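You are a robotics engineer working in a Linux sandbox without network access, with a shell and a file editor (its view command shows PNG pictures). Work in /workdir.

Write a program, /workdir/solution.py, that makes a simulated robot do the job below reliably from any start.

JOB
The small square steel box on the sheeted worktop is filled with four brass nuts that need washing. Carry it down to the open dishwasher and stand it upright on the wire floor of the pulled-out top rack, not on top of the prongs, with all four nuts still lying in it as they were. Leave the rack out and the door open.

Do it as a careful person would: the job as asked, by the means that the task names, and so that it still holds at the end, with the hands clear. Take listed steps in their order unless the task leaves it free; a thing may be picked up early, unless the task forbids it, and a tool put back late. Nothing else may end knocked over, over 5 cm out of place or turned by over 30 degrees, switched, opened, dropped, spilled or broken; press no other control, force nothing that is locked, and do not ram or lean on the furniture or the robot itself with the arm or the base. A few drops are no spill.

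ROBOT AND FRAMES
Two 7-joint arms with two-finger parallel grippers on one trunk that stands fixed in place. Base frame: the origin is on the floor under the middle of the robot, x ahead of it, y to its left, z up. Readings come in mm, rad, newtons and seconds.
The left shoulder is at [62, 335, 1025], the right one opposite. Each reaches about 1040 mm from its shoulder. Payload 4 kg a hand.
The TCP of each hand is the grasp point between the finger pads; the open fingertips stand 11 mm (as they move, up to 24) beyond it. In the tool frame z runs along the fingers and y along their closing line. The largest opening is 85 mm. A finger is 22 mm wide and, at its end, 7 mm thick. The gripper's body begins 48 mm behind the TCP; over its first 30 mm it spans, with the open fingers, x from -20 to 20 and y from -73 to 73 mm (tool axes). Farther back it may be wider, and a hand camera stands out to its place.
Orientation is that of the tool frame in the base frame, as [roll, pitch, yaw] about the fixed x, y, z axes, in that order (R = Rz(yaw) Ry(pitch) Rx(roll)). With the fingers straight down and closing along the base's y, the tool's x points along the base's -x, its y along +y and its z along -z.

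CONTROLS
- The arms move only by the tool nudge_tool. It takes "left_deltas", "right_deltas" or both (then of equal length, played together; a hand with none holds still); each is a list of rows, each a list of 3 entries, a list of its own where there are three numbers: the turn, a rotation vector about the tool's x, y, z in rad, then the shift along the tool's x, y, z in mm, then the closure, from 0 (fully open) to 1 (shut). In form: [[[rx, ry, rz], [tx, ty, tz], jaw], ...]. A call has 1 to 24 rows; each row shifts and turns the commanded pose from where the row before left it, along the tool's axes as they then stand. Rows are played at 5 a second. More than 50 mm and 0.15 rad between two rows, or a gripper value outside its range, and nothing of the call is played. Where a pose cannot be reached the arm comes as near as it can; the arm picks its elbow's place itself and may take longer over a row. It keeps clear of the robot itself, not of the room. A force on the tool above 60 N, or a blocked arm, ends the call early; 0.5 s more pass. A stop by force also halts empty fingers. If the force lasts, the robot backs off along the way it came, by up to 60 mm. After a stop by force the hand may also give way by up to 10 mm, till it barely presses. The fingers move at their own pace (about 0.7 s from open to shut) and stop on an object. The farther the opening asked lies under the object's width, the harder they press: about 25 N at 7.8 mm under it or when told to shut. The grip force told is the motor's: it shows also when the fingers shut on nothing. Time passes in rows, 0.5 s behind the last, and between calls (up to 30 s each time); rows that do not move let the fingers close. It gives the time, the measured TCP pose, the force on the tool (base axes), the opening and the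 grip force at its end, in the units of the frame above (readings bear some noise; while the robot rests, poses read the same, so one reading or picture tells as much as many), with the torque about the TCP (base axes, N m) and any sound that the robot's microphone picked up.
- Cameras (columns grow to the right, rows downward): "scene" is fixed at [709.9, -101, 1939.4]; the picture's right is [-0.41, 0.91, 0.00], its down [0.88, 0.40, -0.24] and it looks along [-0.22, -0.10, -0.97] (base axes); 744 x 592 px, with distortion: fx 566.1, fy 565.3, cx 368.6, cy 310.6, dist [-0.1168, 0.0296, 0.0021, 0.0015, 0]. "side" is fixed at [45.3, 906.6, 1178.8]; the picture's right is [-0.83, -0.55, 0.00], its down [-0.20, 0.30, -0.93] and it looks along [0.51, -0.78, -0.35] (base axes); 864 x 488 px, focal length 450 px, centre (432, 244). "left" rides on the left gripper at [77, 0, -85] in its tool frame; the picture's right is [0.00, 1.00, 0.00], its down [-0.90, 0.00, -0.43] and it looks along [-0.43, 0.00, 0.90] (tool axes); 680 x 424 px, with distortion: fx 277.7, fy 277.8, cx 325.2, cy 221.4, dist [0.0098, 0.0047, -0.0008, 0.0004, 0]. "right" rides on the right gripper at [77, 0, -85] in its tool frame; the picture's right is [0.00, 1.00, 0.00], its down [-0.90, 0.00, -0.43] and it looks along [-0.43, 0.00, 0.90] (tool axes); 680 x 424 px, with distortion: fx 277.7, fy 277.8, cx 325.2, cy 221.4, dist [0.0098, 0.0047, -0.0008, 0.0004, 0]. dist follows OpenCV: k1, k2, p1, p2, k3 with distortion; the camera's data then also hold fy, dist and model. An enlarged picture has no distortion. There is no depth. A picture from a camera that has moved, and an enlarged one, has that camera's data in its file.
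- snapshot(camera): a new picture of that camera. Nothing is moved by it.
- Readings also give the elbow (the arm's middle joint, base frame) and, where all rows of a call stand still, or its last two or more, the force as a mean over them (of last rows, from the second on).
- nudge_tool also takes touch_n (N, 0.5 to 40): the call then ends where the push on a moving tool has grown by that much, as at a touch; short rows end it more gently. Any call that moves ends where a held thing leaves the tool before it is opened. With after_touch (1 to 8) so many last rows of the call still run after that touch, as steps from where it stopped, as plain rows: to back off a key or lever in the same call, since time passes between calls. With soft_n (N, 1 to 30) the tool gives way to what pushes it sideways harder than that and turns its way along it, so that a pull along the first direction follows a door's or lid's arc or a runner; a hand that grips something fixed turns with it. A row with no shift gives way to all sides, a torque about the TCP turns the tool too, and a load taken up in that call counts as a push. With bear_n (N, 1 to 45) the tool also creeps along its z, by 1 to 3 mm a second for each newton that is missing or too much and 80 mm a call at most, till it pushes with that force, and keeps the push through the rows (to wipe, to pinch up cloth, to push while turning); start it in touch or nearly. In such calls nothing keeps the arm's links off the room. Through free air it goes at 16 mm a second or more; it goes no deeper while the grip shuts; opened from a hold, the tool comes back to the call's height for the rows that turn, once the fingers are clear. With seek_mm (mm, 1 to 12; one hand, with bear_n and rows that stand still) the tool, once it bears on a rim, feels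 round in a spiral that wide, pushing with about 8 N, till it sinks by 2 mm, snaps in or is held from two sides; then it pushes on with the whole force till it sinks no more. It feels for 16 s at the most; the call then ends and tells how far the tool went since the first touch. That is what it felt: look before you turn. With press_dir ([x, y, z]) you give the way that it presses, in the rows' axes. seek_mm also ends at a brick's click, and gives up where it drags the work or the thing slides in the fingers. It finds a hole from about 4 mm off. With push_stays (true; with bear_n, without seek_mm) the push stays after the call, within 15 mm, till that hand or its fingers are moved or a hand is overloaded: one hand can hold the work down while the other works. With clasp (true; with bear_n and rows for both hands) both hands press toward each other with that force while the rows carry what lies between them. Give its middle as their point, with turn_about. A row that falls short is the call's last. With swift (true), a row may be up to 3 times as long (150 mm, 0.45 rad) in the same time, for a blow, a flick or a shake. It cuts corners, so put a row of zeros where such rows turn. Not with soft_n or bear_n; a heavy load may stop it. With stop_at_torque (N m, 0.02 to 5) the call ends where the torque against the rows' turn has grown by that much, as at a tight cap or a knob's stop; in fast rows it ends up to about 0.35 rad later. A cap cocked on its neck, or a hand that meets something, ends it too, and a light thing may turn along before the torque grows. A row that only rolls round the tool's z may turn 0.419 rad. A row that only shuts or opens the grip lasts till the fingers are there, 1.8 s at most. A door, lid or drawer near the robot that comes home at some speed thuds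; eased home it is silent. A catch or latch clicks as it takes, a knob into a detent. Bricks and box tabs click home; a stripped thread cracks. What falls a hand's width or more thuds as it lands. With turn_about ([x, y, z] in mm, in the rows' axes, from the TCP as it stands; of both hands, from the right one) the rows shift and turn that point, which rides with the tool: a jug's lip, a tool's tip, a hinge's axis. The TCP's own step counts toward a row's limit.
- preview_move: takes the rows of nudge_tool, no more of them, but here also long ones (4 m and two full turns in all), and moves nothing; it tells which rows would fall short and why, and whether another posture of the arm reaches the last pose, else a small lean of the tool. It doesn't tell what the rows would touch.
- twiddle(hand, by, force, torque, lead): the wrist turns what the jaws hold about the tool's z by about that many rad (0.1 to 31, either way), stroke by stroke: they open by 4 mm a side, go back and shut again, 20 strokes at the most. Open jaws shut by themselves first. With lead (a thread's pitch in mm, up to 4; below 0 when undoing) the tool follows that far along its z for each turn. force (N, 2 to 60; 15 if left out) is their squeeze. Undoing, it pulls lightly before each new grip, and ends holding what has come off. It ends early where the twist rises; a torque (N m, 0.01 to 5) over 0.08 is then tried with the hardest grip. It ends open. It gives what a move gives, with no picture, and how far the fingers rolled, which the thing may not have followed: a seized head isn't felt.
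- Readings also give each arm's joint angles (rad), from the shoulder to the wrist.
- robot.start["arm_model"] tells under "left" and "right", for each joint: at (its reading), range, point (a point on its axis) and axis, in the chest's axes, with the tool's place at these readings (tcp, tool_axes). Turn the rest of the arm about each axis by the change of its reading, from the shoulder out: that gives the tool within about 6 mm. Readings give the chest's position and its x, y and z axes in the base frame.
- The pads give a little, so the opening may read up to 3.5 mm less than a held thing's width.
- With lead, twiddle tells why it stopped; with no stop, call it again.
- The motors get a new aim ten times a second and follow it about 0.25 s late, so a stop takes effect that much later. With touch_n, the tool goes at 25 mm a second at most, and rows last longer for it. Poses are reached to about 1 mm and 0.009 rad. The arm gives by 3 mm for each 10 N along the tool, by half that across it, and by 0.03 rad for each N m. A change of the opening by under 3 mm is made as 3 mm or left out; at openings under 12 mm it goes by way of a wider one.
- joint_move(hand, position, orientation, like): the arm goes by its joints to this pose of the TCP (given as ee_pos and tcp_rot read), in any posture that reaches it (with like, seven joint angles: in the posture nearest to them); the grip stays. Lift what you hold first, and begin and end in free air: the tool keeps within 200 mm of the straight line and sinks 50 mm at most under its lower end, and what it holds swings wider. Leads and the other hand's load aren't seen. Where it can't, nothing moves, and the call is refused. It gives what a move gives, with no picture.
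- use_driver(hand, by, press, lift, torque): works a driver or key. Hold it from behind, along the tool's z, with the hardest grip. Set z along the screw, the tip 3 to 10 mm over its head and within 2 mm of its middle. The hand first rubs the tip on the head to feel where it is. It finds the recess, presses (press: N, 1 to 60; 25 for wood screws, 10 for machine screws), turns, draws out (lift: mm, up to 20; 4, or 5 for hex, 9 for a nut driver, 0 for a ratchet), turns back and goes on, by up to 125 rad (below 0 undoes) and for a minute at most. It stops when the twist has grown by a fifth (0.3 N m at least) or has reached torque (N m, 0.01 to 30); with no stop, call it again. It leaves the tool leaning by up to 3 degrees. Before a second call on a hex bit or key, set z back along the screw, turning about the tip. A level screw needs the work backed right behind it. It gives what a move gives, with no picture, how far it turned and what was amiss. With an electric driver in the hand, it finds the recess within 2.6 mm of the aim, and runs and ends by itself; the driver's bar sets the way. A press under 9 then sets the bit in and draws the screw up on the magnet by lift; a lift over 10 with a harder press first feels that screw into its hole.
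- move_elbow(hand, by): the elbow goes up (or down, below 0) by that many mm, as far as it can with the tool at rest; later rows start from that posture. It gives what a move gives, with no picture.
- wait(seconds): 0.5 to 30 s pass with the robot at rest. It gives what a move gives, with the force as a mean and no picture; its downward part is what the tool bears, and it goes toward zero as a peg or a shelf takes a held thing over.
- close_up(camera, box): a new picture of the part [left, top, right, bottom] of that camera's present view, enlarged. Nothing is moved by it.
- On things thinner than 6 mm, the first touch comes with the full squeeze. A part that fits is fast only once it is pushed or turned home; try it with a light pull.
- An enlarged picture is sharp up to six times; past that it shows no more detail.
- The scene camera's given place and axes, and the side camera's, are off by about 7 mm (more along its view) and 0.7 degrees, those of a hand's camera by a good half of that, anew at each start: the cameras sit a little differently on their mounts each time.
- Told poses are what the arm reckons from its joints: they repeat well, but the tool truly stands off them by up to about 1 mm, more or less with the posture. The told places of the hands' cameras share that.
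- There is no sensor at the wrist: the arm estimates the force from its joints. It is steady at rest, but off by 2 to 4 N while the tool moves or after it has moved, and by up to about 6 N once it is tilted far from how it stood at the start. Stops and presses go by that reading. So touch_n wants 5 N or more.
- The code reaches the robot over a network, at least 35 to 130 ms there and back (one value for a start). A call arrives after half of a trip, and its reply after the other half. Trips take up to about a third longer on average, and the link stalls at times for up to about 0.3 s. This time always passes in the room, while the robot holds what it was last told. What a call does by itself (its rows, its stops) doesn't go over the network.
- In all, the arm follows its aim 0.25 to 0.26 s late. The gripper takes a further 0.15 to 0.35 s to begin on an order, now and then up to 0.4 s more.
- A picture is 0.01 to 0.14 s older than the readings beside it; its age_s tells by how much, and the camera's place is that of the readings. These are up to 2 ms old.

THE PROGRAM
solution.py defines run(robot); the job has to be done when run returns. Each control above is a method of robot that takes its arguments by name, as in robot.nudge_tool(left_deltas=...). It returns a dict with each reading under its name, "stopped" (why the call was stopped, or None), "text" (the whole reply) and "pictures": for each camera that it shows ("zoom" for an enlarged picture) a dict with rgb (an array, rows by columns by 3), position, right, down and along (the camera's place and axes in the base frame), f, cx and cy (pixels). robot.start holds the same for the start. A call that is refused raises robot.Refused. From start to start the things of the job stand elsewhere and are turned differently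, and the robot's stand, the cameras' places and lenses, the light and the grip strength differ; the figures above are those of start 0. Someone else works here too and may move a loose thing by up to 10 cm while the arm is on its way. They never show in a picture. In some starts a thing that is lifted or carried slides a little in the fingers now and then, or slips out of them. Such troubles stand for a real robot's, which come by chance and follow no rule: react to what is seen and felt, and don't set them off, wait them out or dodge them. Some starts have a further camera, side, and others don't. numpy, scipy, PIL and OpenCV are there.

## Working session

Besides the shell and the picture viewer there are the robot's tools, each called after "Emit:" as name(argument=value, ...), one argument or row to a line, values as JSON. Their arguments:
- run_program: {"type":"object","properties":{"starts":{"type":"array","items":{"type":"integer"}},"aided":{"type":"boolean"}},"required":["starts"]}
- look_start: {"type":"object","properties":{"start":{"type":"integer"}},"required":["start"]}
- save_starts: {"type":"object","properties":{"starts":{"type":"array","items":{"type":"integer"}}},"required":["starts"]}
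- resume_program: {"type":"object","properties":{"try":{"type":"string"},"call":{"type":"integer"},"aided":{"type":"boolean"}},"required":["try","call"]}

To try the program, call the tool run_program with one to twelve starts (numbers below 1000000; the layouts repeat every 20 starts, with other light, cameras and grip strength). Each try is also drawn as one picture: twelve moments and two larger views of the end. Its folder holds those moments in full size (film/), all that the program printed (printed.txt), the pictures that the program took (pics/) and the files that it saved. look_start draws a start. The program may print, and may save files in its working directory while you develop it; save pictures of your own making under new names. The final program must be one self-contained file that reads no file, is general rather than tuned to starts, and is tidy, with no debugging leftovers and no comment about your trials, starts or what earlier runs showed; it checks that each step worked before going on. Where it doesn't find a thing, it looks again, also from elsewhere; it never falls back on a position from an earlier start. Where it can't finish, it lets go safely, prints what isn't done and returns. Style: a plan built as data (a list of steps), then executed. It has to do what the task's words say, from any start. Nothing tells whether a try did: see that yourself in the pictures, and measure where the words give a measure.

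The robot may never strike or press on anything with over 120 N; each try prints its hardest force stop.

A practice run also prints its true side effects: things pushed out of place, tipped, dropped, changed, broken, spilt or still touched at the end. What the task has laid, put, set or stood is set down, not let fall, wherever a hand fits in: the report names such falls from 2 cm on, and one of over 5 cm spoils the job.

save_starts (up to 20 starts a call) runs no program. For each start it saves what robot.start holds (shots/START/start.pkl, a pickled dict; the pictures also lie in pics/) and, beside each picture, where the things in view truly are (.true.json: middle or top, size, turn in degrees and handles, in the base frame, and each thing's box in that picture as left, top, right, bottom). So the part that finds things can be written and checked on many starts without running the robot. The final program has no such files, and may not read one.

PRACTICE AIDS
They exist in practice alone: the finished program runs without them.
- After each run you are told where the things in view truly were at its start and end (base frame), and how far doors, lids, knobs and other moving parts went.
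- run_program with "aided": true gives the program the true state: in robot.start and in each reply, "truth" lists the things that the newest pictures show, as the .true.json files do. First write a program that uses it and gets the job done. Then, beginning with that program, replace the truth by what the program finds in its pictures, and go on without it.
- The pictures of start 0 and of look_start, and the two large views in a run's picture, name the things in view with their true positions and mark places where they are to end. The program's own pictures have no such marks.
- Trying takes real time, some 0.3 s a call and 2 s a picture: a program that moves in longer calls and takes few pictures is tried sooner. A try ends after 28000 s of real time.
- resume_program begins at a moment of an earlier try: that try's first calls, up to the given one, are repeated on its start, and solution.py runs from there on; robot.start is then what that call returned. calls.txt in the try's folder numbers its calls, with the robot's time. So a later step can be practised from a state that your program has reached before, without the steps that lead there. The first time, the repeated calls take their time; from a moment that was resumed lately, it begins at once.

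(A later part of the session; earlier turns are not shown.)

Emit:
run_program(
  starts=[19,3,10,27,0],
  aided=true,
)

```text
start 19: the program ran to its end; ended at 142 s after 59 calls; force stops 0; side effects: none; picture: runs/011_start19/film.png
truly, at the start (base frame, mm): steel back box middle [683.0, -230.0, 929.0], turned -45.0 degrees; top dishwasher rack floor top [662.0, 236.0, 485.0], turned -135.0 degrees; dehumidifier fan dial middle [446.0, -615.0, 811.0], turned to 0.0 degrees (shut 0.0, open 90.0); dehumidifier power switch middle [510.0, -538.0, 803.0], turned to -12.0 degrees (shut -12.0, open 12.0)
truly, at the end (base frame, mm): steel back box middle [478.0, 191.0, 502.0], turned 44.0 degrees; top dishwasher rack floor top [662.0, 236.0, 485.0], turned -135.0 degrees
truly, parts that move: dehumidifier fan dial turns from 0 (shut) to 90 (open) degrees: 0 at the start, 0 to 0 on the way, 0 at the end; dehumidifier power switch turns from -12 (shut) to 12 (open) degrees: -12 at the start, -12 to -12 on the way, -12 at the end; top dishwasher rack slides from 0 (shut) to 410 (open) mm: 410 at the start, 410 to 410 on the way, 410 at the end; paint tin handle turns from -100 (shut) to 100 (open) degrees: -0 at the start, -0 to -0 on the way, -0 at the end; dishwasher door turns from 0 (shut) to 88 (open) degrees: 88 at the start, 88 to 88 on the way, 88 at the end
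pre []
[([777.0, -211.0, 929.0], -44.0)]
grip [ 0.  -0.   3.5] lean 21.0 True [776.3, -212.5, 932.7] -134 [0.061, 0.911, 0.01, 0.853, -0.281, 1.121, -2.311]
grip [-0.2 -0.3  3.1] lean 20.7 True [634.7, -77.3, 975.2] -135 [0.374, 0.585, 0.059, 1.346, -0.237, 0.897, -2.56]
grip [-0.5 -0.5  3.3] lean 20.4 True [479.8, 190.0, 606.1] -44 [0.609, 1.456, -0.354, 0.785, -0.012, 0.956, -1.422]
grip [-0.4 -0.4  3.4] lean 20.1 True [479.7, 190.1, 505.5] -45 [0.644, 1.674, -0.332, 0.583, -0.03, 0.941, -1.393]
Done: the box stands on the rack's floor with all its nuts lying in it.

start 3: the program ran to its end; ended at 142 s after 60 calls; force stops 0; side effects: none; picture: runs/011_start3/film.png
truly, at the start (base frame, mm): steel back box middle [665.0, -212.0, 929.0], turned -45.0 degrees; top dishwasher rack floor top [626.0, 272.0, 485.0], turned -135.0 degrees; dehumidifier fan dial middle [410.0, -580.0, 811.0], turned to 0.0 degrees (shut 0.0, open 90.0); dehumidifier power switch middle [474.0, -502.0, 803.0], turned to -12.0 degrees (shut -12.0, open 12.0)
truly, at the end (base frame, mm): steel back box middle [443.0, 228.0, 502.0], turned -45.0 degrees; top dishwasher rack floor top [626.0, 272.0, 485.0], turned -135.0 degrees
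truly, parts that move: dehumidifier fan dial turns from 0 (shut) to 90 (open) degrees: 0 at the start, 0 to 0 on the way, 0 at the end; dehumidifier power switch turns from -12 (shut) to 12 (open) degrees: -12 at the start, -12 to -12 on the way, -12 at the end; top dishwasher rack slides from 0 (shut) to 410 (open) mm: 410 at the start, 410 to 410 on the way, 410 at the end; paint tin handle turns from -100 (shut) to 100 (open) degrees: -0 at the start, -0 to -0 on the way, -0 at the end; dishwasher door turns from 0 (shut) to 88 (open) degrees: 88 at the start, 88 to 88 on the way, 88 at the end
pre []
[([724.0, -287.0, 929.0], -70.0)]
grip [-0.1  0.2  1.6] lean -15.2 True [723.7, -288.1, 932.8] -70 [0.201, 0.929, 0.093, 0.78, 0.162, 1.389, -1.401]
grip [-1.4 -0.2  6.4] lean -13.0 True [536.6, -101.0, 972.7] -71 [0.658, 0.621, 0.094, 1.262, 0.229, 1.332, -1.883]
grip [-3.8  0.1 13.1] lean -9.0 True [444.4, 228.4, 608.7] -45 [1.061, 1.478, -0.014, 0.604, 0.258, 1.133, -1.963]
grip [-4.9 -0.3 16.6] lean -7.9 True [445.3, 226.4, 521.7] -45 [1.025, 1.653, -0.038, 0.466, 0.215, 1.072, -1.913]
Done: the box stands on the rack's floor with all its nuts lying in it.

start 10: the program ran to its end; ended at 167 s after 71 calls; force stops 0; side effects: none; picture: runs/011_start10/film.png
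truly, at the start (base frame, mm): steel back box middle [513.0, -201.0, 929.0], turned -45.0 degrees; top dishwasher rack floor top [520.0, 236.0, 485.0], turned -135.0 degrees; brass cap nut middle [493.0, -201.0, 923.0], turned -45.0 degrees; brass cap nut middle [513.0, -182.0, 923.0], turned -45.0 degrees; brass cap nut middle [513.0, -221.0, 923.0], turned -45.0 degrees; brass cap nut middle [533.0, -201.0, 923.0], turned -45.0 degrees; paint tin handle middle [757.0, -70.0, 1081.0], turned to -0.0 degrees (shut -100.0, open 100.0); paint tin middle [757.0, -70.0, 984.0], turned -37.0 degrees
truly, at the end (base frame, mm): steel back box middle [337.0, 190.0, 502.0], turned 46.0 degrees; top dishwasher rack floor top [520.0, 236.0, 485.0], turned -135.0 degrees
truly, parts that move: paint tin handle turns from -100 (shut) to 100 (open) degrees: -0 at the start, -0 to -0 on the way, -0 at the end; top dishwasher rack slides from 0 (shut) to 410 (open) mm: 410 at the start, 410 to 410 on the way, 410 at the end; dehumidifier power switch turns from -12 (shut) to 12 (open) degrees: -12 at the start, -12 to -12 on the way, -12 at the end; paint tin handle turns from -100 (shut) to 100 (open) degrees: -0 at the start, -0 to -0 on the way, -0 at the end; paint tin handle turns from -100 (shut) to 100 (open) degrees: -0 at the start, -0 to -0 on the way, -0 at the end; dishwasher door turns from 0 (shut) to 88 (open) degrees: 88 at the start, 88 to 88 on the way, 88 at the end
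pre []
[([583.0, -131.0, 934.0], -1.0)]
grip [-0.2 -1.2  2.1] lean -2.5 True [581.9, -132.6, 937.3] -91 [0.356, 0.674, -0.01, 1.243, 0.01, 1.225, -1.957]
Setback in the step to carry the box toward the worktop's edge: the box slipped out of the fingers.
grip [ 0.1 -0.1  0.8] lean -4.3 True [522.0, -80.6, 938.2] -90 [0.485, 0.599, -0.014, 1.381, 0.01, 1.164, -2.077]
grip [-0.1 -0.2  1.5] lean -3.6 True [506.1, -65.1, 980.4] -91 [0.553, 0.555, 0.003, 1.314, 0.031, 1.285, -2.149]
grip [-1.7  0.5 12.3] lean -1.3 True [338.9, 189.5, 603.2] -44 [1.054, 1.255, -0.112, 1.216, 0.264, 0.705, -2.07]
grip [-1.5  0.5 12.5] lean -1.5 True [337.9, 189.2, 515.6] -44 [1.021, 1.431, -0.138, 1.126, 0.274, 0.607, -2.042]
Done: the box stands on the rack's floor with all its nuts lying in it.

start 27: the program ran to its end; ended at 177 s after 71 calls; force stops 0; side effects: none; picture: runs/011_start27/film.png
truly, at the start (base frame, mm): steel back box middle [636.0, -183.0, 929.0], turned -45.0 degrees; top dishwasher rack floor top [626.0, 272.0, 485.0], turned -135.0 degrees; brass cap nut middle [616.0, -183.0, 923.0], turned -45.0 degrees; brass cap nut middle [636.0, -203.0, 923.0], turned -45.0 degrees; brass cap nut middle [636.0, -163.0, 923.0], turned -45.0 degrees; brass cap nut middle [656.0, -183.0, 923.0], turned -45.0 degrees
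truly, at the end (base frame, mm): steel back box middle [476.0, -164.0, 929.0], turned 13.0 degrees; top dishwasher rack floor top [626.0, 272.0, 485.0], turned -135.0 degrees; brass cap nut middle [459.0, -153.0, 923.0], turned 13.0 degrees; brass cap nut middle [483.0, -148.0, 923.0], turned 13.0 degrees; brass cap nut middle [466.0, -179.0, 923.0], turned 14.0 degrees; brass cap nut middle [489.0, -173.0, 923.0], turned 13.0 degrees; dehumidifier power switch middle [474.0, -502.0, 803.0], turned to -12.0 degrees (shut -12.0, open 12.0); paint tin handle middle [880.0, -52.0, 1081.0], turned to -0.0 degrees (shut -100.0, open 100.0); paint tin middle [880.0, -52.0, 984.0], turned -37.0 degrees
truly, parts that move: top dishwasher rack slides from 0 (shut) to 410 (open) mm: 410 at the start, 410 to 410 on the way, 410 at the end; paint tin handle turns from -100 (shut) to 100 (open) degrees: -0 at the start, -0 to -0 on the way, -0 at the end; dehumidifier power switch turns from -12 (shut) to 12 (open) degrees: -12 at the start, -12 to -12 on the way, -12 at the end; dehumidifier fan dial turns from 0 (shut) to 90 (open) degrees: 0 at the start, 0 to 0 on the way, 0 at the end
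pre []
[([565.0, -253.0, 929.0], 15.0)]
grip [-0.6  0.1  2.9] lean -2.1 True [565.3, -253.1, 933.5] -75 [0.124, 0.571, -0.038, 1.447, 0.023, 1.121, -1.473]
Setback in the step to carry the box toward the worktop's edge: the box slipped out of the fingers.
grip [-2.5  0.5  4. ] lean -1.8 True [476.3, -163.1, 935.1] -75 [0.36, 0.438, -0.028, 1.672, 0.016, 1.03, -1.709]
grip [-1.1 -0.5  4.5] lean -1.3 True [473.1, -161.0, 978.6] -76 [0.426, 0.391, -0.005, 1.593, 0.072, 1.164, -1.784]
Setback in the step to carry the box down to the rack: forced.
Setback in the step to carry the box down to the rack: forced.
Setback in the step to carry the box down to the rack: forced.
Setback in the step to carry the box down to the rack: forced.
Setback in the step to carry the box down to the rack: forced.
Not done: carry the box down to the rack; stand the box on the rack's floor; let go of the box; check that the box stands level; take the hand away.

start 0: the program crashed; ended at 58 s after 24 calls; force stops 0; side effects: none; picture: runs/011_start0/film.png
truly, at the start (base frame, mm): steel back box middle [668.0, -286.0, 929.0], turned -45.0 degrees; top dishwasher rack floor top [626.0, 201.0, 485.0], turned -135.0 degrees; dehumidifier fan dial middle [410.0, -650.0, 811.0], turned to 0.0 degrees (shut 0.0, open 90.0); dehumidifier power switch middle [474.0, -573.0, 803.0], turned to -12.0 degrees (shut -12.0, open 12.0)
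truly, at the end (base frame, mm): steel back box middle [739.0, -286.0, 929.0], turned -10.0 degrees; top dishwasher rack floor top [626.0, 201.0, 485.0], turned -135.0 degrees; brass cap nut middle [723.0, -298.0, 923.0], turned -10.0 degrees; brass cap nut middle [728.0, -270.0, 923.0], turned -10.0 degrees; brass cap nut middle [750.0, -303.0, 923.0], turned -10.0 degrees; brass cap nut middle [755.0, -275.0, 923.0], turned -10.0 degrees; paint tin middle [912.0, -155.0, 984.0], turned -37.0 degrees; paint tin handle middle [912.0, -155.0, 1081.0], turned to -0.0 degrees (shut -100.0, open 100.0); paint tin middle [986.0, 39.0, 976.0], turned -100.0 degrees; dehumidifier power switch middle [474.0, -573.0, 803.0], turned to -12.0 degrees (shut -12.0, open 12.0)
truly, parts that move: dehumidifier fan dial turns from 0 (shut) to 90 (open) degrees: 0 at the start, 0 to 0 on the way, 0 at the end; dehumidifier power switch turns from -12 (shut) to 12 (open) degrees: -12 at the start, -12 to -12 on the way, -12 at the end; top dishwasher rack slides from 0 (shut) to 410 (open) mm: 410 at the start, 410 to 410 on the way, 410 at the end; paint tin handle turns from -100 (shut) to 100 (open) degrees: -0 at the start, -0 to -0 on the way, -0 at the end
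pre []
Traceback (most recent call last):
  File "solution.py", line 761, in run
    job.arm.rise_clear(); job.stand_by()
    ~~~~~~~~~~~~~~~~~~^^
  File "solution.py", line 463, in rise_clear
    self.move(self.tool.backed_off(missing), SLOW)
    ~~~~~~~~~^^^^^^^^^^^^^^^^^^^^^^^^^^^^^^^^^^^^^
  File "solution.py", line 457, in move
    raise Setback("the hand did not arrive")
<run_path>.Setback: the hand did not arrive
```

```bash
cd /workdir && wc -l dev/final.py && sed -n 1,380p dev/final.py
```

```text
743 dev/final.py
"""Carries the steel box of brass nuts from the worktop down into the dishwasher's top rack.

The right arm does the work. The job is the list PLAN at the end of this file: each step checks its
own outcome and is tried again if that fails; a box that has moved or slipped is looked for afresh.
Lengths are in mm, angles in rad.
"""
import itertools
from dataclasses import dataclass
from typing import Callable

import cv2
import numpy as np
from scipy.ndimage import convolve1d, map_coordinates
from scipy.optimize import least_squares
from scipy.spatial.transform import Rotation

X, Y, Z = np.eye(3)
QUARTER = np.pi / 2

# The box. Its frame lies in its middle, with the two lugs along x.
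BOX_WIDTH = 70.0
BOX_HALF_HEIGHT = 17.5
RIM_INSIDE = 32.8
LUG_END, LUG_HALF_WIDTH, LUG_HEIGHT = 24.6, 5.0, 15.0
NUTS, NUT_TOP, NUT_RING, NUT_HOLE = 4, 0.5, 8.8, 4.0

# The rack. Its frame lies in the middle of its floor, with y the way it is pulled out.
RACK_HEIGHT, WORKTOP_HEIGHT = 485.0, 912.0
RACK_HALF_WIDTH, RACK_HALF_DEPTH, RACK_RIM = 251.3, 230.0, 73.0
LONG_WIRES = -229.0 + 45.06 * np.arange(11)
CROSS_WIRES = -168.0 + 59.25 * np.arange(7)
WIRE_AXIS = -2.0

# Places in the plan of the rack's frame.
MESH = (LONG_WIRES[1:3].mean(), CROSS_WIRES[4:6].mean())  # free floor between the side wall and the prongs
SHAFT = (-215.0, 85.0)  # free air in front of the worktop
BRINK = -200.0  # behind this y the worktop bears the whole box
WORKTOP, WORKTOP_HALF = (-300.0, -370.0), 250.0  # the part of the worktop that the arm reaches
OUTLOOK = (-400.0, -290.0)  # the hand camera overlooks that part from here

# The robot.
SHOULDER = np.array([60.0, -335.0, 1025.0])
WRIST_REACH, HAND_LENGTH = 718.0, 309.5
ROWS_PER_CALL, ROWS_PER_SECOND, TURN_PER_ROW = 24, 5, 0.11
OPEN, SHUT = 0.0, 1.0
FINGERS_DOWN = [np.pi, 0.0, -QUARTER]
LEFT_PARKED = dict(position=[300, 600, 1150], orientation=FINGERS_DOWN, like=[-0.85, 0.15, 0, 1.45, 0, 1.55, 2.3])
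RIGHT_READY = dict(position=[350, -120, 1090], orientation=FINGERS_DOWN, like=[0.6, 0.15, 0, 1.55, 0, 1.45, -2.2])

# The handling. Speeds are in mm a second.
BRISK, GENTLE, SLOW = 200.0, 110.0, 60.0
CLEARANCE = 125.0
TRAVEL_HEIGHT = WORKTOP_HEIGHT + CLEARANCE
FAR_LOOK, NEAR_LOOK = 110.0, 55.0
FRESH_GRIP, POOR_GRIP, LAST_GRIP = 2.0, 20.0, 36.0  # the grasp point's height over the box's middle
LIFT, ABOVE_PRONGS = 42.0, 100.0
TOUCH_FORCE, TOUCH_STEP = 6.0, 1.7


class Setback(Exception):
    """A step did not work."""


class BoxAstray(Setback):
    """The box is not where it was thought to be."""


# ---------------------------------------------------------------- geometry

def rotation(vector):
    return Rotation.from_rotvec(vector).as_matrix()


def heading(direction):
    return np.arctan2(direction[1], direction[0])


def span(half, step):
    """Evenly spaced values from -half to half, zero among them."""
    count = int(round(half / step))
    return step * np.arange(-count, count + 1)


def lattice(*values):
    return np.array(list(itertools.product(*values)), float)


@dataclass
class Pose:
    place: np.ndarray
    axes: np.ndarray

    def __call__(self, points):
        return self.place + np.asarray(points, float) @ self.axes.T

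    def __mul__(self, other):
        return Pose(self(other.place), self.axes @ other.axes)

    def inverse(self):
        return Pose(-self.axes.T @ self.place, self.axes.T)

    def shifted(self, by):
        return Pose(self.place + by, self.axes)

    def backed_off(self, by):
        return self.shifted(-by * self.axes[:, 2])

    def varied(self, change):
        """This pose shifted by change[:3] and turned by change[3:], along its own axes."""
        return self * Pose(change[:3], rotation(change[3:]))

    def distance(self, other):
        return np.linalg.norm(self.place - other.place)

    def turn_to(self, other):
        return Rotation.from_matrix(self.axes.T @ other.axes).as_rotvec()

    @property
    def yaw(self):
        return heading(self.axes[:, 0])

    @property
    def tilt(self):
        return np.arccos(min(1.0, self.axes[2, 2]))


def level(place, yaw):
    return Pose(np.asarray(place, float), rotation(yaw * Z))


def hand_pose(place, yaw, lean=0.0):
    """The fingers point down, the camera stands out toward yaw, and the wrist leans to that side."""
    return Pose(np.asarray(place, float), rotation(yaw * Z) @ rotation(np.pi * X) @ rotation(-lean * Y))


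def on_worktop(pose):
    return pose.place[2] > WORKTOP_HEIGHT - 50


def floor_under(pose):
    return WORKTOP_HEIGHT if on_worktop(pose) else RACK_HEIGHT


def overreach(tool):
    """By how much the wrist would be too far from the shoulder."""
    return np.linalg.norm(tool.backed_off(HAND_LENGTH).place - SHOULDER) - WRIST_REACH


def grip_pose(box, least_yaw):
    """A grip on two outer walls, turned up to a quarter past least_yaw and as upright as reach allows."""
    yaw = least_yaw + (box.yaw - least_yaw) % QUARTER
    grips = [hand_pose(box.place + FRESH_GRIP * Z, yaw, lean) for lean in np.radians([0, 7, 14, 21, -7, -14])]
    return min(grips, key=lambda grip: max(0.0, overreach(grip.backed_off(FAR_LOOK))))


# ---------------------------------------------------------------- pictures

def sample(image, pixels):
    return map_coordinates(image, [pixels[..., 1], pixels[..., 0]], order=1, cval=np.nan)


class View:
    """A picture with its camera; mount corrects the camera's told pose."""

    def __init__(self, picture, mount=np.zeros(6)):
        self.told = Pose(np.array(picture["position"], float),
                         np.array([picture["right"], picture["down"], picture["along"]], float).T)
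        self.camera = self.told.varied(mount)
        self.focal = np.array([picture["f"], picture.get("fy", picture["f"])])
        self.middle = np.array([picture["cx"], picture["cy"]])
        self.distortion = picture.get("dist", np.zeros(5))
        rgb = cv2.GaussianBlur(picture["rgb"].astype(np.float32), (0, 0), 0.6)
        red, green, blue = cv2.split(rgb)
        self.grey = rgb.mean(axis=2)
        self.steel = blue
        self.yellow = np.minimum(green, 1.05 * red) - blue
        self.brass = np.clip((self.yellow / (red + green + blue + 30) - 0.10) / 0.08, 0, 1)

    def project(self, points, camera=None):
        local = (camera or self.camera).inverse()(points)
        depth = np.maximum(local[..., 2], 1e-3)
        x, y = (np.clip(local[..., i] / depth, -1.5, 1.5) for i in (0, 1))
        k1, k2, p1, p2, k3 = self.distortion
        r2 = x * x + y * y
        gain = 1 + r2 * (k1 + r2 * (k2 + r2 * k3))
        bent = np.stack([x * gain + 2 * p1 * x * y + p2 * (r2 + 2 * x * x),
                         y * gain + 2 * p2 * x * y + p1 * (r2 + 2 * y * y)], axis=-1)
        return bent * self.focal + self.middle

    def plane(self, frame, half, step):
        """The pixels of a square grid in a frame's x-y plane: columns along x, rows along y."""
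        x, y = np.meshgrid(span(half, step), span(half, step))
        return self.project(frame(np.stack([x, y, 0 * x], axis=-1)))


def peak(scores):
    row, column = np.unravel_index(scores.argmax(), scores.shape)
    return int(column), int(row)


class Outline:
    """Points along a thing's straight edges, given as (start, end, brighter side, number of points)."""

    def __init__(self, edges):
        starts, ends, sides, counts = zip(*edges)
        ways = np.subtract(ends, starts)
        self.points = np.vstack([np.linspace(*edge) for edge in zip(starts, ends, counts)])
        self.along = np.repeat(ways / np.linalg.norm(ways, axis=1, keepdims=True), counts, axis=0)
        self.bright = np.repeat(sides, counts, axis=0)

    def best_of(self, view, image, places, turns, gap):
        """The pose, out of all these places with all these turns, that shows most contrast."""
        shade = np.log(image + 12)
        best, best_score = None, -np.inf
        for axes in turns:
            dark, light = (sample(shade, view.project(places[:, None] + (self.points + side * self.bright) @ axes.T))
                           for side in (-gap, gap))
            scores = np.clip(np.nan_to_num(light - dark), -0.2, 0.5).mean(axis=1)
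            if scores.max() > best_score:
                best, best_score = Pose(places[scores.argmax()], axes), scores.max()
        return best

    def fit(self, image, to_pixels, change, spread):
        """Adjusts change, by about spread, till to_pixels(change, points) lies on the image's edges.

        Gives the change and the share of the outline that was found there.
        """
        for reach in (5.0, 3.0, 2.0):
            pixels = to_pixels(change, self.points)
            way = to_pixels(change, self.points + self.along) - pixels
            normal = way[:, ::-1] * [-1, 1] / (np.linalg.norm(way, axis=1, keepdims=True) + 1e-9)
            normal *= np.sign(((to_pixels(change, self.points + self.bright) - pixels) * normal).sum(axis=1))[:, None]
            offsets = span(reach, 0.25)
            dark, light = (sample(image, pixels[:, None] + (offsets + side)[:, None] * normal[:, None])
                           for side in (-1, 1))
            rise = np.nan_to_num(light - dark)
            steepest = (rise * (1 - 0.5 * (offsets / reach) ** 2)).argmax(axis=1)
            contrast = np.nan_to_num(rise / (0.5 * (dark + light) + 12))[np.arange(len(pixels)), steepest]
            weight = np.clip(contrast / 0.2, 0, 1)
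            found = pixels + offsets[steepest, None] * normal

            def misses(trial):
                return ((to_pixels(trial, self.points) - found) * normal).sum(axis=1)

            change = least_squares(lambda trial: np.r_[weight * misses(trial), trial / spread], change,
                                   loss="soft_l1", f_scale=0.7, x_scale=spread).x
        return change, np.mean((np.abs(misses(change)) < 1.3) & (weight > 0.4))


def box_outline():
    """The inner edge of the box's rim and the edges of its lugs, light against the dark inside."""
    edges = []
    for out, along in ((X, Y), (-X, Y), (Y, X), (-Y, X)):
        middle = RIM_INSIDE * out + BOX_HALF_HEIGHT * Z
        edges += [(middle + 8 * side, middle + 29 * side, out, 8) for side in (along, -along)]
    for out in (X, -X):
        end = LUG_END * out + LUG_HEIGHT * Z
        edges.append((end - 3 * Y, end + 3 * Y, out, 4))
        edges += [(end + LUG_HALF_WIDTH * side + 1.5 * out, end + LUG_HALF_WIDTH * side + 6 * out, -side, 4)
                  for side in (Y, -Y)]
    return Outline(edges)


def pad_outline():
    """The edges of the open finger pads, dark rubber on a light backing, in the tool frame."""
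    face, rubber, back, half, tip, heel = 42.5, 43.9, 49.2, 11.0, 11.0, -26.5
    edges = []
    for s in (1, -1):
        edges += [([4 - half, s * face, tip], [half - 3, s * face, tip], Z, 8),
                  ([-half, s * face, tip - 5], [-half, s * face, heel + 8], -X, 12),
                  ([half, s * rubber, tip - 3], [half, s * rubber, heel + 2], s * Y, 12),
                  ([half, s * back, tip - 16], [half, s * back, heel + 2], -s * Y, 8),
                  ([half, s * (rubber + 1), heel], [half, s * (back - 1), heel], Z, 5)]
    return Outline(edges)


BOX_OUTLINE = box_outline()
PAD_OUTLINE = pad_outline()


def measure_mount(picture, tool):
    """How far the hand camera sits off its told pose, from where it sees the open fingers, or None."""
    view = View(picture)
    shifts = lattice(span(12, 1.5), span(12, 1.5), span(15, 1.5))
    seen = PAD_OUTLINE.best_of(view, view.grey, tool.place - shifts @ view.told.axes.T, [tool.axes], 1.3)
    mount, share = PAD_OUTLINE.fit(view.grey, lambda trial, points: view.project(tool(points), view.told.varied(trial)),
                                   np.r_[(tool.place - seen.place) @ view.told.axes, 0, 0, 0],
                                   np.r_[5, 5, 5, 0.005, 0.005, 0.005])
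    return mount if share > 0.8 else None


def ring_mean(image, inner, outer, step):
    radius = np.hypot(*np.meshgrid(span(outer, step), span(outer, step)))
    ring = ((radius >= inner) & (radius <= outer)).astype(np.float32)
    return cv2.filter2D(image, -1, ring / ring.sum(), borderType=cv2.BORDER_CONSTANT)


def spot_box(view, area, half):
    """The rough pose of the box in a square area at its height, a lone patch of brass in the dark, or None."""
    step = 2.5
    pixels = view.plane(area, half, step)
    brass = np.nan_to_num(sample(view.brass, pixels))
    dark = np.nan_to_num(np.clip((60 - sample(view.steel, pixels)) / 30, 0, 1))
    mixture = np.minimum(ring_mean(brass, 0, 30, step), 2 * ring_mean(dark * (1 - brass), 0, 30, step))
    scores = mixture * ring_mean(dark, 0, 30, step) - 3 * ring_mean(brass, 50, 90, step)
    if scores.max() < 0.2:
        return None
    return area * level([*span(half, step)[list(peak(scores))], 0], 0)


def refine_box(view, frame, box, spread):
    """The box's pose, varied in the given frame till it fits the picture, or None."""
    relative = frame.inverse() * box
    change, share = BOX_OUTLINE.fit(view.steel, lambda trial, points: view.project(frame.varied(trial)(relative(points))),
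                                    np.zeros(6), spread)
    return frame.varied(change) * relative if share > 0.6 else None


def fit_standing_box(view, near):
    """The pose of a box that stands within a hand's width or so of near, or None."""
    spotted = spot_box(view, level(near.place, near.yaw), 180)
    if spotted is None:
        return None
    turns = [rotation(yaw * Z) for yaw in np.radians(np.arange(0, 180, 5))]
    rough = BOX_OUTLINE.best_of(view, view.steel, spotted.place + lattice(span(21, 3), span(21, 3), (0, 8)), turns, 2.2)
    turns = [rough.axes @ rotation(yaw * Z) for yaw in np.radians(np.r_[span(4, 2), 90 + span(4, 2)])]
    rough = BOX_OUTLINE.best_of(view, view.steel, rough.place + lattice(span(4, 1), span(4, 1), span(9, 3)), turns, 0.9)
    return refine_box(view, rough, rough, np.r_[5, 5, 5, 0.04, 0.04, 0.1])


def fit_held_box(view, tool, grip):
    """The pose of a box between the fingers that may have slid or swung since it sat at grip, or None."""
    box = tool * grip
    slides = lattice(span(7, 1), span(2, 1), np.arange(-4, LAST_GRIP + 1) - grip.place[2])
    places = box.place + slides @ [tool.axes[:, 0], tool.axes[:, 1], -Z]
    turns = [rotation(swing * tool.axes[:, 1]) @ box.axes for swing in np.radians(span(15, 3))]
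    rough = BOX_OUTLINE.best_of(view, view.steel, places, turns, 0.7)
    return refine_box(view, Pose(rough.place, tool.axes), rough, np.r_[3, 3, 3, 0.02, 0.04, 0.03])


def count_nuts(view, box):
    """How many nuts lie flat in the box: each shows as a brass ring round a dark hole."""
    angles = np.linspace(0, 2 * np.pi, 12, endpoint=False)
    circle = np.c_[np.cos(angles), np.sin(angles), 0 * angles]
    grid = span(RIM_INSIDE - NUT_RING, 1.0)
    middles = lattice(grid, grid, [NUT_TOP])
    ring, hole = (np.nan_to_num(sample(view.yellow, view.project(box(middles[:, None] + radius * circle))))
                  for radius in (NUT_RING, NUT_HOLE))
    scores = (np.quantile(ring, 0.3, axis=1) - hole.mean(axis=1)) / max(np.quantile(ring, 0.9), 5.0)
    count = 0
    while count < NUTS and scores.max() > 0.42:
        scores[np.linalg.norm(middles - middles[scores.argmax()], axis=1) < 2 * NUT_RING] = 0
        count += 1
    return count


def wire_evidence(image, gap):
    """How plainly a thin line runs down each column, lighter or darker than both its sides."""
    image = convolve1d(image, np.ones(5) / 5, axis=0)
    left, right = (image - np.roll(image, side, axis=1) for side in (gap, -gap))
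    ridge = np.nan_to_num(np.maximum(np.minimum(left, right), -np.maximum(left, right)))
    ridge = cv2.GaussianBlur(np.clip(ridge / 0.2, 0, 1).astype(np.float32), (0, 0), 0.8)
    return ridge - cv2.blur(ridge, (7 * gap, 1))


def wire_pattern(grid, offsets, half_length):
    """A square image of wires that run down its columns."""
    step = grid[1] - grid[0]
    across = sum(np.clip(step - np.abs(grid - offset), 0, None) for offset in offsets)
    return np.outer(np.abs(grid) < half_length, across).astype(np.float32)


def fit_rack(view, guess, reach, turns, step, least_wire, rises=(0.0,)):
    """The rack's pose within reach and turns of guess, or None if too little of its wire shows.

    Trying several rises allows for a camera that is higher or lower than it is told to be.
    """
    grid, shifts = span(RACK_HALF_WIDTH + 2 * step, step), span(reach, step)
    sides, ends = [-RACK_HALF_WIDTH, RACK_HALF_WIDTH], [-RACK_HALF_DEPTH, RACK_HALF_DEPTH]
    layers = [(height, weight * wire_pattern(grid, long, RACK_HALF_DEPTH - 25),
```

```bash
cd /workdir && sed -n 380,800p dev/final.py
```

```text
    layers = [(height, weight * wire_pattern(grid, long, RACK_HALF_DEPTH - 25),
               weight * wire_pattern(grid, cross, RACK_HALF_WIDTH - 25))
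              for height, long, cross, weight in ((WIRE_AXIS, [*LONG_WIRES, *sides], [*CROSS_WIRES, *ends], 1),
                                                  (RACK_RIM, sides, ends, 3))]
    shade = np.log(view.grey + 12)
    gap = int(round(6.5 / step))
    best, most_wire = None, least_wire
    for turn, rise in itertools.product(turns, rises):
        frame = guess * level(0 * Z, turn)
        wire = 0
        for height, long, cross in layers:
            image = sample(shade, view.plane(frame.shifted((height + rise) * Z), shifts[-1] + grid[-1], step))
            wire += cv2.matchTemplate(wire_evidence(image, gap), long, cv2.TM_CCORR)
            wire += cv2.matchTemplate(wire_evidence(image.T.copy(), gap), cross, cv2.TM_CCORR).T
        if wire.max() > most_wire:
            best, most_wire = frame * level([*shifts[list(peak(wire))], 0], 0), wire.max()
    return best


# ---------------------------------------------------------------- the arm

def eased_rows(start, goal, count, closure):
    """Rows for a straight move that begins and ends softly."""
    order = np.arange(count)
    shares = np.minimum(1, np.minimum(order + 1, count - order) / (0.25 * count + 1))
    shift, turn = goal.place - start.place, start.turn_to(goal)
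    rows, axes = [], start.axes
    for share in shares / shares.sum():
        rows.append([(share * turn).tolist(), (share * shift @ axes).tolist(), closure])
        axes = axes @ rotation(share * turn)
    return rows


class Arm:
    """The right arm with its camera and its latest readings."""

    def __init__(self, robot):
        self.robot = robot
        self.readings = robot.start
        self.closure = OPEN
        self.mount = np.zeros(6)

    @property
    def tool(self):
        return Pose(np.array(self.readings["right_ee_pos"], float),
                    Rotation.from_euler("xyz", self.readings["right_tcp_rot"]).as_matrix())

    @property
    def holding(self):
        return self.closure == SHUT and abs(self.readings["right_opening"] - BOX_WIDTH) < 5

    def take_posture(self, hand, posture):
        self.readings = self.robot.joint_move(hand=hand, **posture)
        if np.linalg.norm(np.subtract(self.readings[f"{hand}_ee_pos"], posture["position"])) > 20:
            raise Setback(f"the {hand} hand did not arrive")

    def play(self, rows, **guard):
        """Plays the rows and tells whether something stopped them."""
        was_holding = self.holding
        self.readings = self.robot.nudge_tool(right_deltas=rows, **guard)
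        if was_holding and not self.holding:
            self.closure = OPEN
            raise BoxAstray("the box slipped out of the fingers")
        return bool(self.readings["stopped"])

    def move(self, goal, speed, **guard):
        """Goes straight to goal, in as many legs as the calls need."""
        full_rows = max(self.tool.distance(goal) * ROWS_PER_SECOND / speed,
                        np.linalg.norm(self.tool.turn_to(goal)) / TURN_PER_ROW)
        count = max(2, int(np.ceil(1.35 * full_rows)))
        legs = -(-count // ROWS_PER_CALL)
        for left in range(legs, 0, -1):
            start = self.tool
            end = Pose(start.place + (goal.place - start.place) / left, start.axes @ rotation(start.turn_to(goal) / left))
            if self.play(eased_rows(start, end, -(-count // legs), self.closure), **guard):
                raise Setback("the hand met something on its way")
        if self.tool.distance(goal) > 10:
            raise Setback("the hand did not arrive")

    def rise_clear(self):
        """Draws the hand back till it is clear of what stands on the worktop or in the rack."""
        missing = floor_under(self.tool) + CLEARANCE - self.tool.place[2]
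        if missing > 5:
            self.move(self.tool.backed_off(missing), SLOW)

    def feel_down(self, depth):
        """Sinks by up to depth and tells whether it met support."""
        step = [[0, 0, 0], (-TOUCH_STEP * Z @ self.tool.axes).tolist(), self.closure]
        count = int(np.ceil(depth / TOUCH_STEP))
        return any(self.play([step] * min(ROWS_PER_CALL, count - done), touch_n=TOUCH_FORCE)
                   for done in range(0, count, ROWS_PER_CALL))

    def set_fingers(self, closure):
        self.closure = closure
        self.play([[[0, 0, 0], [0, 0, 0], closure]] * 2)

    def look(self, calibrate=False):
        picture = self.robot.snapshot(camera="right")["pictures"]["right"]
        if calibrate:
            mount = measure_mount(picture, self.tool)
            self.mount = self.mount if mount is None else mount
        return View(picture, self.mount)


# ---------------------------------------------------------------- the steps

class Job:
    """What is known of the rack and the box, and the steps that act on it."""

    def __init__(self, robot):
        self.robot = robot
        self.arm = Arm(robot)
        self.rack = None
        self.box = None  # where the box last stood
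        self.grip = None  # the box's pose in the tool frame
        self.nuts_seen = 0

    def look_from(self, camera):
        return View(self.robot.snapshot(camera=camera)["pictures"][camera])

    def at(self, point, height):
        """A level frame over a point in the rack's plan."""
        return self.rack * level([*point, height - RACK_HEIGHT], 0)

    def hand_at(self, point, height, lean=0.0):
        """The hand over a point in the rack's plan, its fingers closing across it and its camera toward the tub."""
        return hand_pose(self.at(point, height).place, self.rack.yaw - QUARTER, lean)

    def over_mesh(self, gap):
        """The hand's pose that holds the box level, this far above the chosen mesh."""
        up = self.grip.axes[:, 2]
        tool = self.hand_at(MESH, RACK_HEIGHT + gap + BOX_HALF_HEIGHT, np.arctan2(-up[0], -up[2]))
        return tool.shifted(-tool.axes @ self.grip.place)

    def grip_on(self, box):
        """On the worktop the camera stands out along its edge, in the rack toward the tub."""
        return grip_pose(box, self.rack.yaw + np.radians(165 if on_worktop(box) else 225))

    @property
    def target(self):
        return self.at(MESH, RACK_HEIGHT + BOX_HALF_HEIGHT)

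    @property
    def gap(self):
        """How high the held box hangs over the rack's floor."""
        return self.arm.tool(self.grip.place)[2] - BOX_HALF_HEIGHT - RACK_HEIGHT

    def travel(self, goal, speed=BRISK):
        """Moves to goal; between the worktop and the rack the way leads through the shaft."""
        lower, upper = sorted((self.arm.tool, goal), key=lambda pose: pose.place[2])
        if lower.place[2] < WORKTOP_HEIGHT < upper.place[2]:
            self.arm.move(Pose(self.at(SHAFT, upper.place[2]).place, lower.axes), speed)
        self.arm.move(goal, speed)

    def stand_by(self):
        self.arm.move(self.hand_at(SHAFT, TRAVEL_HEIGHT), BRISK)

    def see_grip(self, view):
        """Measures how the box now sits in the fingers; tells whether it was seen."""
        box = fit_held_box(view, self.arm.tool, self.grip)
        if box is not None:
            self.grip = self.arm.tool.inverse() * box
        return box is not None

    def stand_down(self):
        """Lowers the held box on what is just below it and lets go."""
        if not self.arm.feel_down(LIFT + 10):
            raise Setback("nothing bears the box")
        self.arm.set_fingers(OPEN)

    def clear_arms(self):
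        self.arm.take_posture("left", LEFT_PARKED)
        self.arm.take_posture("right", RIGHT_READY)
        self.arm.set_fingers(OPEN)

    def rack_views(self):
        yield View(self.robot.start["pictures"]["left"])
        yield self.arm.look()
        for camera in ("scene", "side", "left"):
            if camera in self.robot.start["pictures"]:
                yield self.look_from(camera)

    def find_rack(self):
        ahead = level([560, 100, RACK_HEIGHT], QUARTER)
        for view in self.rack_views():
            self.rack = fit_rack(view, ahead, 350, np.radians(span(90, 2)), 3.25, 1200)
            if self.rack is not None and self.survey_rack():
                return
        raise Setback("the rack was not found")

    def survey_rack(self):
        """Measures the rack from above and again from nearer; tells whether both agree."""
        self.stand_by()
        from_above = fit_rack(self.arm.look(), self.rack, 200, np.radians(span(3, 1)), 2.0, 1800, span(12, 6))
        if from_above is None:
            return False
        self.rack = from_above
        self.travel(self.hand_at(MESH, WORKTOP_HEIGHT - 90))
        view = self.arm.look(calibrate=True)
        self.stand_by()
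        self.rack = fit_rack(view, from_above, 70, np.radians(span(1, 0.5)), 2.0, 1800, span(12, 4))
        return self.rack is not None and self.rack.distance(from_above) < 25

    def box_sightings(self):
        """Rough poses of the box, or None, each from another view."""
        if self.box is not None:
            self.arm.rise_clear()
            under_hand = [*self.arm.tool.place[:2], floor_under(self.arm.tool) + BOX_HALF_HEIGHT]
            yield spot_box(self.arm.look(), level(under_hand, self.rack.yaw), 170)
        worktop = self.at(WORKTOP, WORKTOP_HEIGHT + BOX_HALF_HEIGHT)
        self.stand_by()
        yield spot_box(self.look_from("scene"), worktop, WORKTOP_HALF)
        self.travel(hand_pose(self.at(OUTLOOK, WORKTOP_HEIGHT + 200).place, self.rack.yaw + np.pi))
        yield spot_box(self.arm.look(), worktop, WORKTOP_HALF)
        self.stand_by()
        self.travel(self.hand_at(MESH, RACK_HEIGHT + 250))
        yield spot_box(self.arm.look(), self.target, 120)

    def find_box(self):
        for rough in self.box_sightings():
            if rough is not None and self.close_in_on(rough):
                return
        raise Setback("the box was not found standing upright")

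    def close_in_on(self, box):
        """Follows the box with ever nearer looks; tells whether it now stands right under the hand."""
        for height in (FAR_LOOK, NEAR_LOOK, NEAR_LOOK, NEAR_LOOK):
            self.travel(self.grip_on(box).backed_off(height))
            box = fit_standing_box(self.arm.look(calibrate=on_worktop(box)), box)
            if box is None:
                break
            self.box = box
            if height == NEAR_LOOK and self.arm.tool.distance(self.grip_on(box).backed_off(height)) < 6:
                return True
        self.arm.rise_clear()
        return False

    def grip_box(self):
        try:
            self.arm.move(self.grip_on(self.box).backed_off(NEAR_LOOK), SLOW)
            self.arm.move(self.grip_on(self.box), SLOW, touch_n=2 * TOUCH_FORCE)
        except Setback as trouble:
            raise BoxAstray(trouble) from trouble
        self.grip = self.arm.tool.inverse() * self.box
        if not self.see_grip(self.arm.look()) or self.box.distance(self.arm.tool * self.grip) > 7:
            raise BoxAstray("the box is not between the fingers")
        self.arm.set_fingers(SHUT)
        if not self.arm.holding:
            self.arm.set_fingers(OPEN)
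            raise BoxAstray("the fingers did not shut on the box")

    def lift_box(self):
        way_is_free = on_worktop(self.box) or self.box.distance(self.target) < 40
        self.arm.move(self.box.shifted((LIFT if way_is_free else ABOVE_PRONGS) * Z) * self.grip.inverse(), SLOW)

    def carry_to_brink(self):
        """A box that has slid down to the fingertips by then is stood down, to be gripped anew."""
        if not on_worktop(self.arm.tool):
            return
        way = BRINK - self.rack.inverse()(self.arm.tool.place)[1]
        if way > 0:
            self.arm.move(self.arm.tool.shifted(way * self.rack.axes[:, 1]), GENTLE)
        self.see_grip(self.arm.look())
        if self.grip.place[2] > POOR_GRIP:
            self.stand_down()
            raise BoxAstray("the box slid down to the fingertips")

    def carry_down(self):
        hover = self.over_mesh(min(self.gap, ABOVE_PRONGS))
        if on_worktop(self.arm.tool):
            self.arm.move(Pose(self.at(SHAFT, self.arm.tool.place[2]).place, hover.axes), GENTLE)
        self.arm.move(hover, BRISK)

    def set_box_down(self):
        view = self.arm.look()
        self.see_grip(view)
        self.rack = fit_rack(view, self.rack, 18, np.radians(span(1, 0.5)), 1.5, 700) or self.rack
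        slack = max(LAST_GRIP - self.grip.place[2], 10)
        self.arm.move(self.over_mesh(self.gap), SLOW)
        self.arm.move(self.over_mesh(slack), GENTLE)
        for _ in range(3):
            if not self.arm.feel_down(max(self.gap, 0) + 8):
                break
            seen = self.see_grip(self.arm.look())
            if abs(self.gap) < 6 or not seen:
                self.box = self.arm.tool * self.grip
                return
        self.arm.rise_clear()
        raise Setback("the box did not come to rest on the rack's floor")

    def let_go(self):
        self.arm.set_fingers(OPEN)
        if self.arm.readings["right_opening"] < BOX_WIDTH + 10:
            raise Setback("the fingers did not open")
        self.arm.rise_clear()

    def check_box(self):
        view = self.arm.look()
        box = fit_standing_box(view, self.target)
        if box is None or box.distance(self.target) > 20 or box.tilt > np.radians(6):
            raise BoxAstray("the box does not stand level on its mesh")
        self.nuts_seen = count_nuts(view, box)

    def give_up(self):
        """Stands a held box back where it last stood, and takes the hand clear."""
        if self.arm.holding:
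            self.arm.rise_clear()
            self.travel(self.box.shifted(LIFT * Z) * self.grip.inverse(), GENTLE)
            self.stand_down()
        self.arm.rise_clear()


# ---------------------------------------------------------------- the plan

@dataclass
class Step:
    aim: str
    action: Callable[[Job], None]
    tries: int = 2


FIND_BOX = Step("find the box", Job.find_box)
PLAN = [
    Step("bring both arms into position", Job.clear_arms),
    Step("find and measure the rack", Job.find_rack),
    FIND_BOX,
    Step("grip the box", Job.grip_box, tries=5),
    Step("lift the box", Job.lift_box, tries=5),
    Step("carry the box toward the worktop's edge", Job.carry_to_brink, tries=5),
    Step("carry the box down to the rack", Job.carry_down, tries=5),
    Step("stand the box on the rack's floor", Job.set_box_down, tries=3),
    Step("let go of the box", Job.let_go),
    Step("check that the box stands level", Job.check_box, tries=3),
    Step("take the hand away", Job.stand_by),
]
RETREAT = [Step("let go safely", Job.give_up)]


def execute(plan, job):
    """Works through the plan and gives the steps that are left undone."""
    tries_left = [step.tries for step in plan]
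    index = 0
    while index < len(plan) and tries_left[index]:
        try:
            plan[index].action(job)
            index += 1
        except (Setback, job.robot.Refused) as trouble:
            print(f"Setback in the step to {plan[index].aim}: {trouble}.")
            tries_left[index] -= 1
            if isinstance(trouble, BoxAstray) and tries_left[index] and FIND_BOX in plan:
                index = plan.index(FIND_BOX)
    return plan[index:]


def run(robot):
    job = Job(robot)
    undone = execute(PLAN, job)
    if undone:
        execute(RETREAT, job)
        print("Not done: " + "; ".join(step.aim for step in undone) + ".")
    elif job.nuts_seen < NUTS:
        print(f"Not done: the box stands in the rack, but only {job.nuts_seen} nuts are seen lying flat in it.")
    else:
        print("Done: the box stands on the rack's floor with all its nuts lying in it.")
```

```bash
cd /workdir && cat dev/force.py && cat dev/mk.sh && ls && ls runs 2>/dev/null | tail -20
```

```text
_run = run
def run(robot):
    global WRIST_REACH, POOR_GRIP
    import builtins
    mode = int(round(robot.start["left_ee_pos"][0] * 10))
    key = {3412: 'lean'}.get(mode, None)
    import os
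    print('mode', mode)
    MODES = __MODES__
    def wrap(i, n, exc):
        real = PLAN[i].action; state = {'n': n}
        def act(job):
            real(job)
            if state['n'] > 0:
                state['n'] -= 1; raise exc('forced')
        PLAN[i].action = act
    for m in MODES:
        if m == 'lean':
            WRIST_REACH = 590.0
        if m == 'poor':
            real_sd = Job.stand_down; POOR_GRIP = 0.0
            def sd(self):
                global POOR_GRIP
                POOR_GRIP = 20.0; real_sd(self)
            Job.stand_down = sd
        if m == 'regrip':
            wrap(9, 1, BoxAstray)
        if m == 'giveup':
            wrap(6, 9, Setback)
        if m == 'noscene':
            real_look = Job.look_from
            def blank(self, camera):
                v = real_look(self, camera); v.brass *= 0; return v
            Job.look_from = blank
        if m == 'offset':
            real_s = Job.box_sightings
            def shifted(self):
                for k, p in enumerate(real_s(self)):
                    yield p.shifted(np.array([-75., -75., 0])) if (p is not None and k == 0 and self.box is None) else p
            Job.box_sightings = shifted
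    real_see = Job.see_grip
    def see(self, view):
        g = self.grip; ok = real_see(self, view)
        up = self.grip.axes[:, 2]
        print('grip', np.round(self.grip.place, 1), 'lean', round(np.degrees(np.arctan2(-up[0], -up[2])), 1), 'FAILED' if g is self.grip else '', self.arm.readings['right_ee_pos'], self.arm.readings['right_contact_force'])
        return ok
    Job.see_grip = see
    _run(robot)
#!/bin/bash
cd /workdir; cat dev/final.py > solution.py; sed "s/__MODES__/$1/" dev/force.py >> solution.py; python -c "import solution"
dev
pics
runs
shots
solution.py
start0
summ.py
007_start44
007_start45
007_start46
007_start47
007_start48
007_start49
007_start50
008_start10
008_start19
008_start3
009_start10
010_start10
010_start19
010_start27
010_start3
011_start0
011_start10
011_start19
011_start27
011_start3
```

```bash
cd /workdir && diff dev/final.py solution.py; cat runs/011_start0/printed.txt | tail -30; ls dev
```

```text
743a744,774
> 
> 
> _run = run
> def run(robot):
>     mode = int(round(robot.start["left_ee_pos"][0] * 10))
>     shift, turn = {3338: ([95, 20, 0], 0), 3508: ([60, -75, 0], -25), 3990: ([70, 70, 0], 44), 4239: ([-70, -70, 0], 60), 3412: ([70, 0, 0], 35)}[mode]
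>     job = Job(robot)
>     real = Job.grip_on
>     lean = np.radians(20 if mode in (3338, 3508) else 0)
>     Job.grip_on = lambda self, box: hand_pose(box.place + 2 * Z, np.radians(225), lean)
>     print('pre', [s.aim for s in execute(PLAN[:5], job)])
>     Job.grip_on = real
>     goal = Pose(job.box.place + shift + 25 * Z, rotation(np.radians(turn) * Z) @ job.box.axes) * job.grip.inverse()
>     try:
>         job.arm.move(goal, GENTLE); job.stand_down()
>     except Setback as e:
>         print('pre', e)
>     job.arm.rise_clear(); job.stand_by()
>     print([(t['centre'], t['yaw']) for t in robot.snapshot(camera='scene')['truth'] if 'steel' in t['name']])
>     real_see = Job.see_grip
>     def see(self, view):
>         ok = real_see(self, view); up = self.grip.axes[:, 2]
>         print('grip', np.round(self.grip.place, 1), 'lean', round(np.degrees(np.arctan2(-up[0], -up[2])), 1), ok, self.arm.readings['right_ee_pos'], round(np.degrees(self.arm.tool.yaw)), self.arm.readings['right_joint angles'])
>         return ok
>     Job.see_grip = see
>     if mode == 4239:
>         act = PLAN[6].action
>         def fail(job):
>             act(job); raise Setback('forced')
>         PLAN[6].action = fail
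>     _run(robot)
pre []
Traceback (most recent call last):
  File "solution.py", line 761, in run
    job.arm.rise_clear(); job.stand_by()
    ~~~~~~~~~~~~~~~~~~^^
  File "solution.py", line 463, in rise_clear
    self.move(self.tool.backed_off(missing), SLOW)
    ~~~~~~~~~^^^^^^^^^^^^^^^^^^^^^^^^^^^^^^^^^^^^^
  File "solution.py", line 457, in move
    raise Setback("the hand did not arrive")
<run_path>.Setback: the hand did not arrive
aided1.py
aided2.py
cam.py
data.py
ends.py
explore1.py
final.py
force.py
mk.sh
mont.py
mounts.pkl
mounts2.pkl
p1.py
per.py
strip.py
t_avg.py
t_box.py
t_cal.py
t_held.py
t_nuts.py
t_off.py
t_r10.py
t_rack.py
t_rack2.py
t_rack3.py
t_spot.py
```

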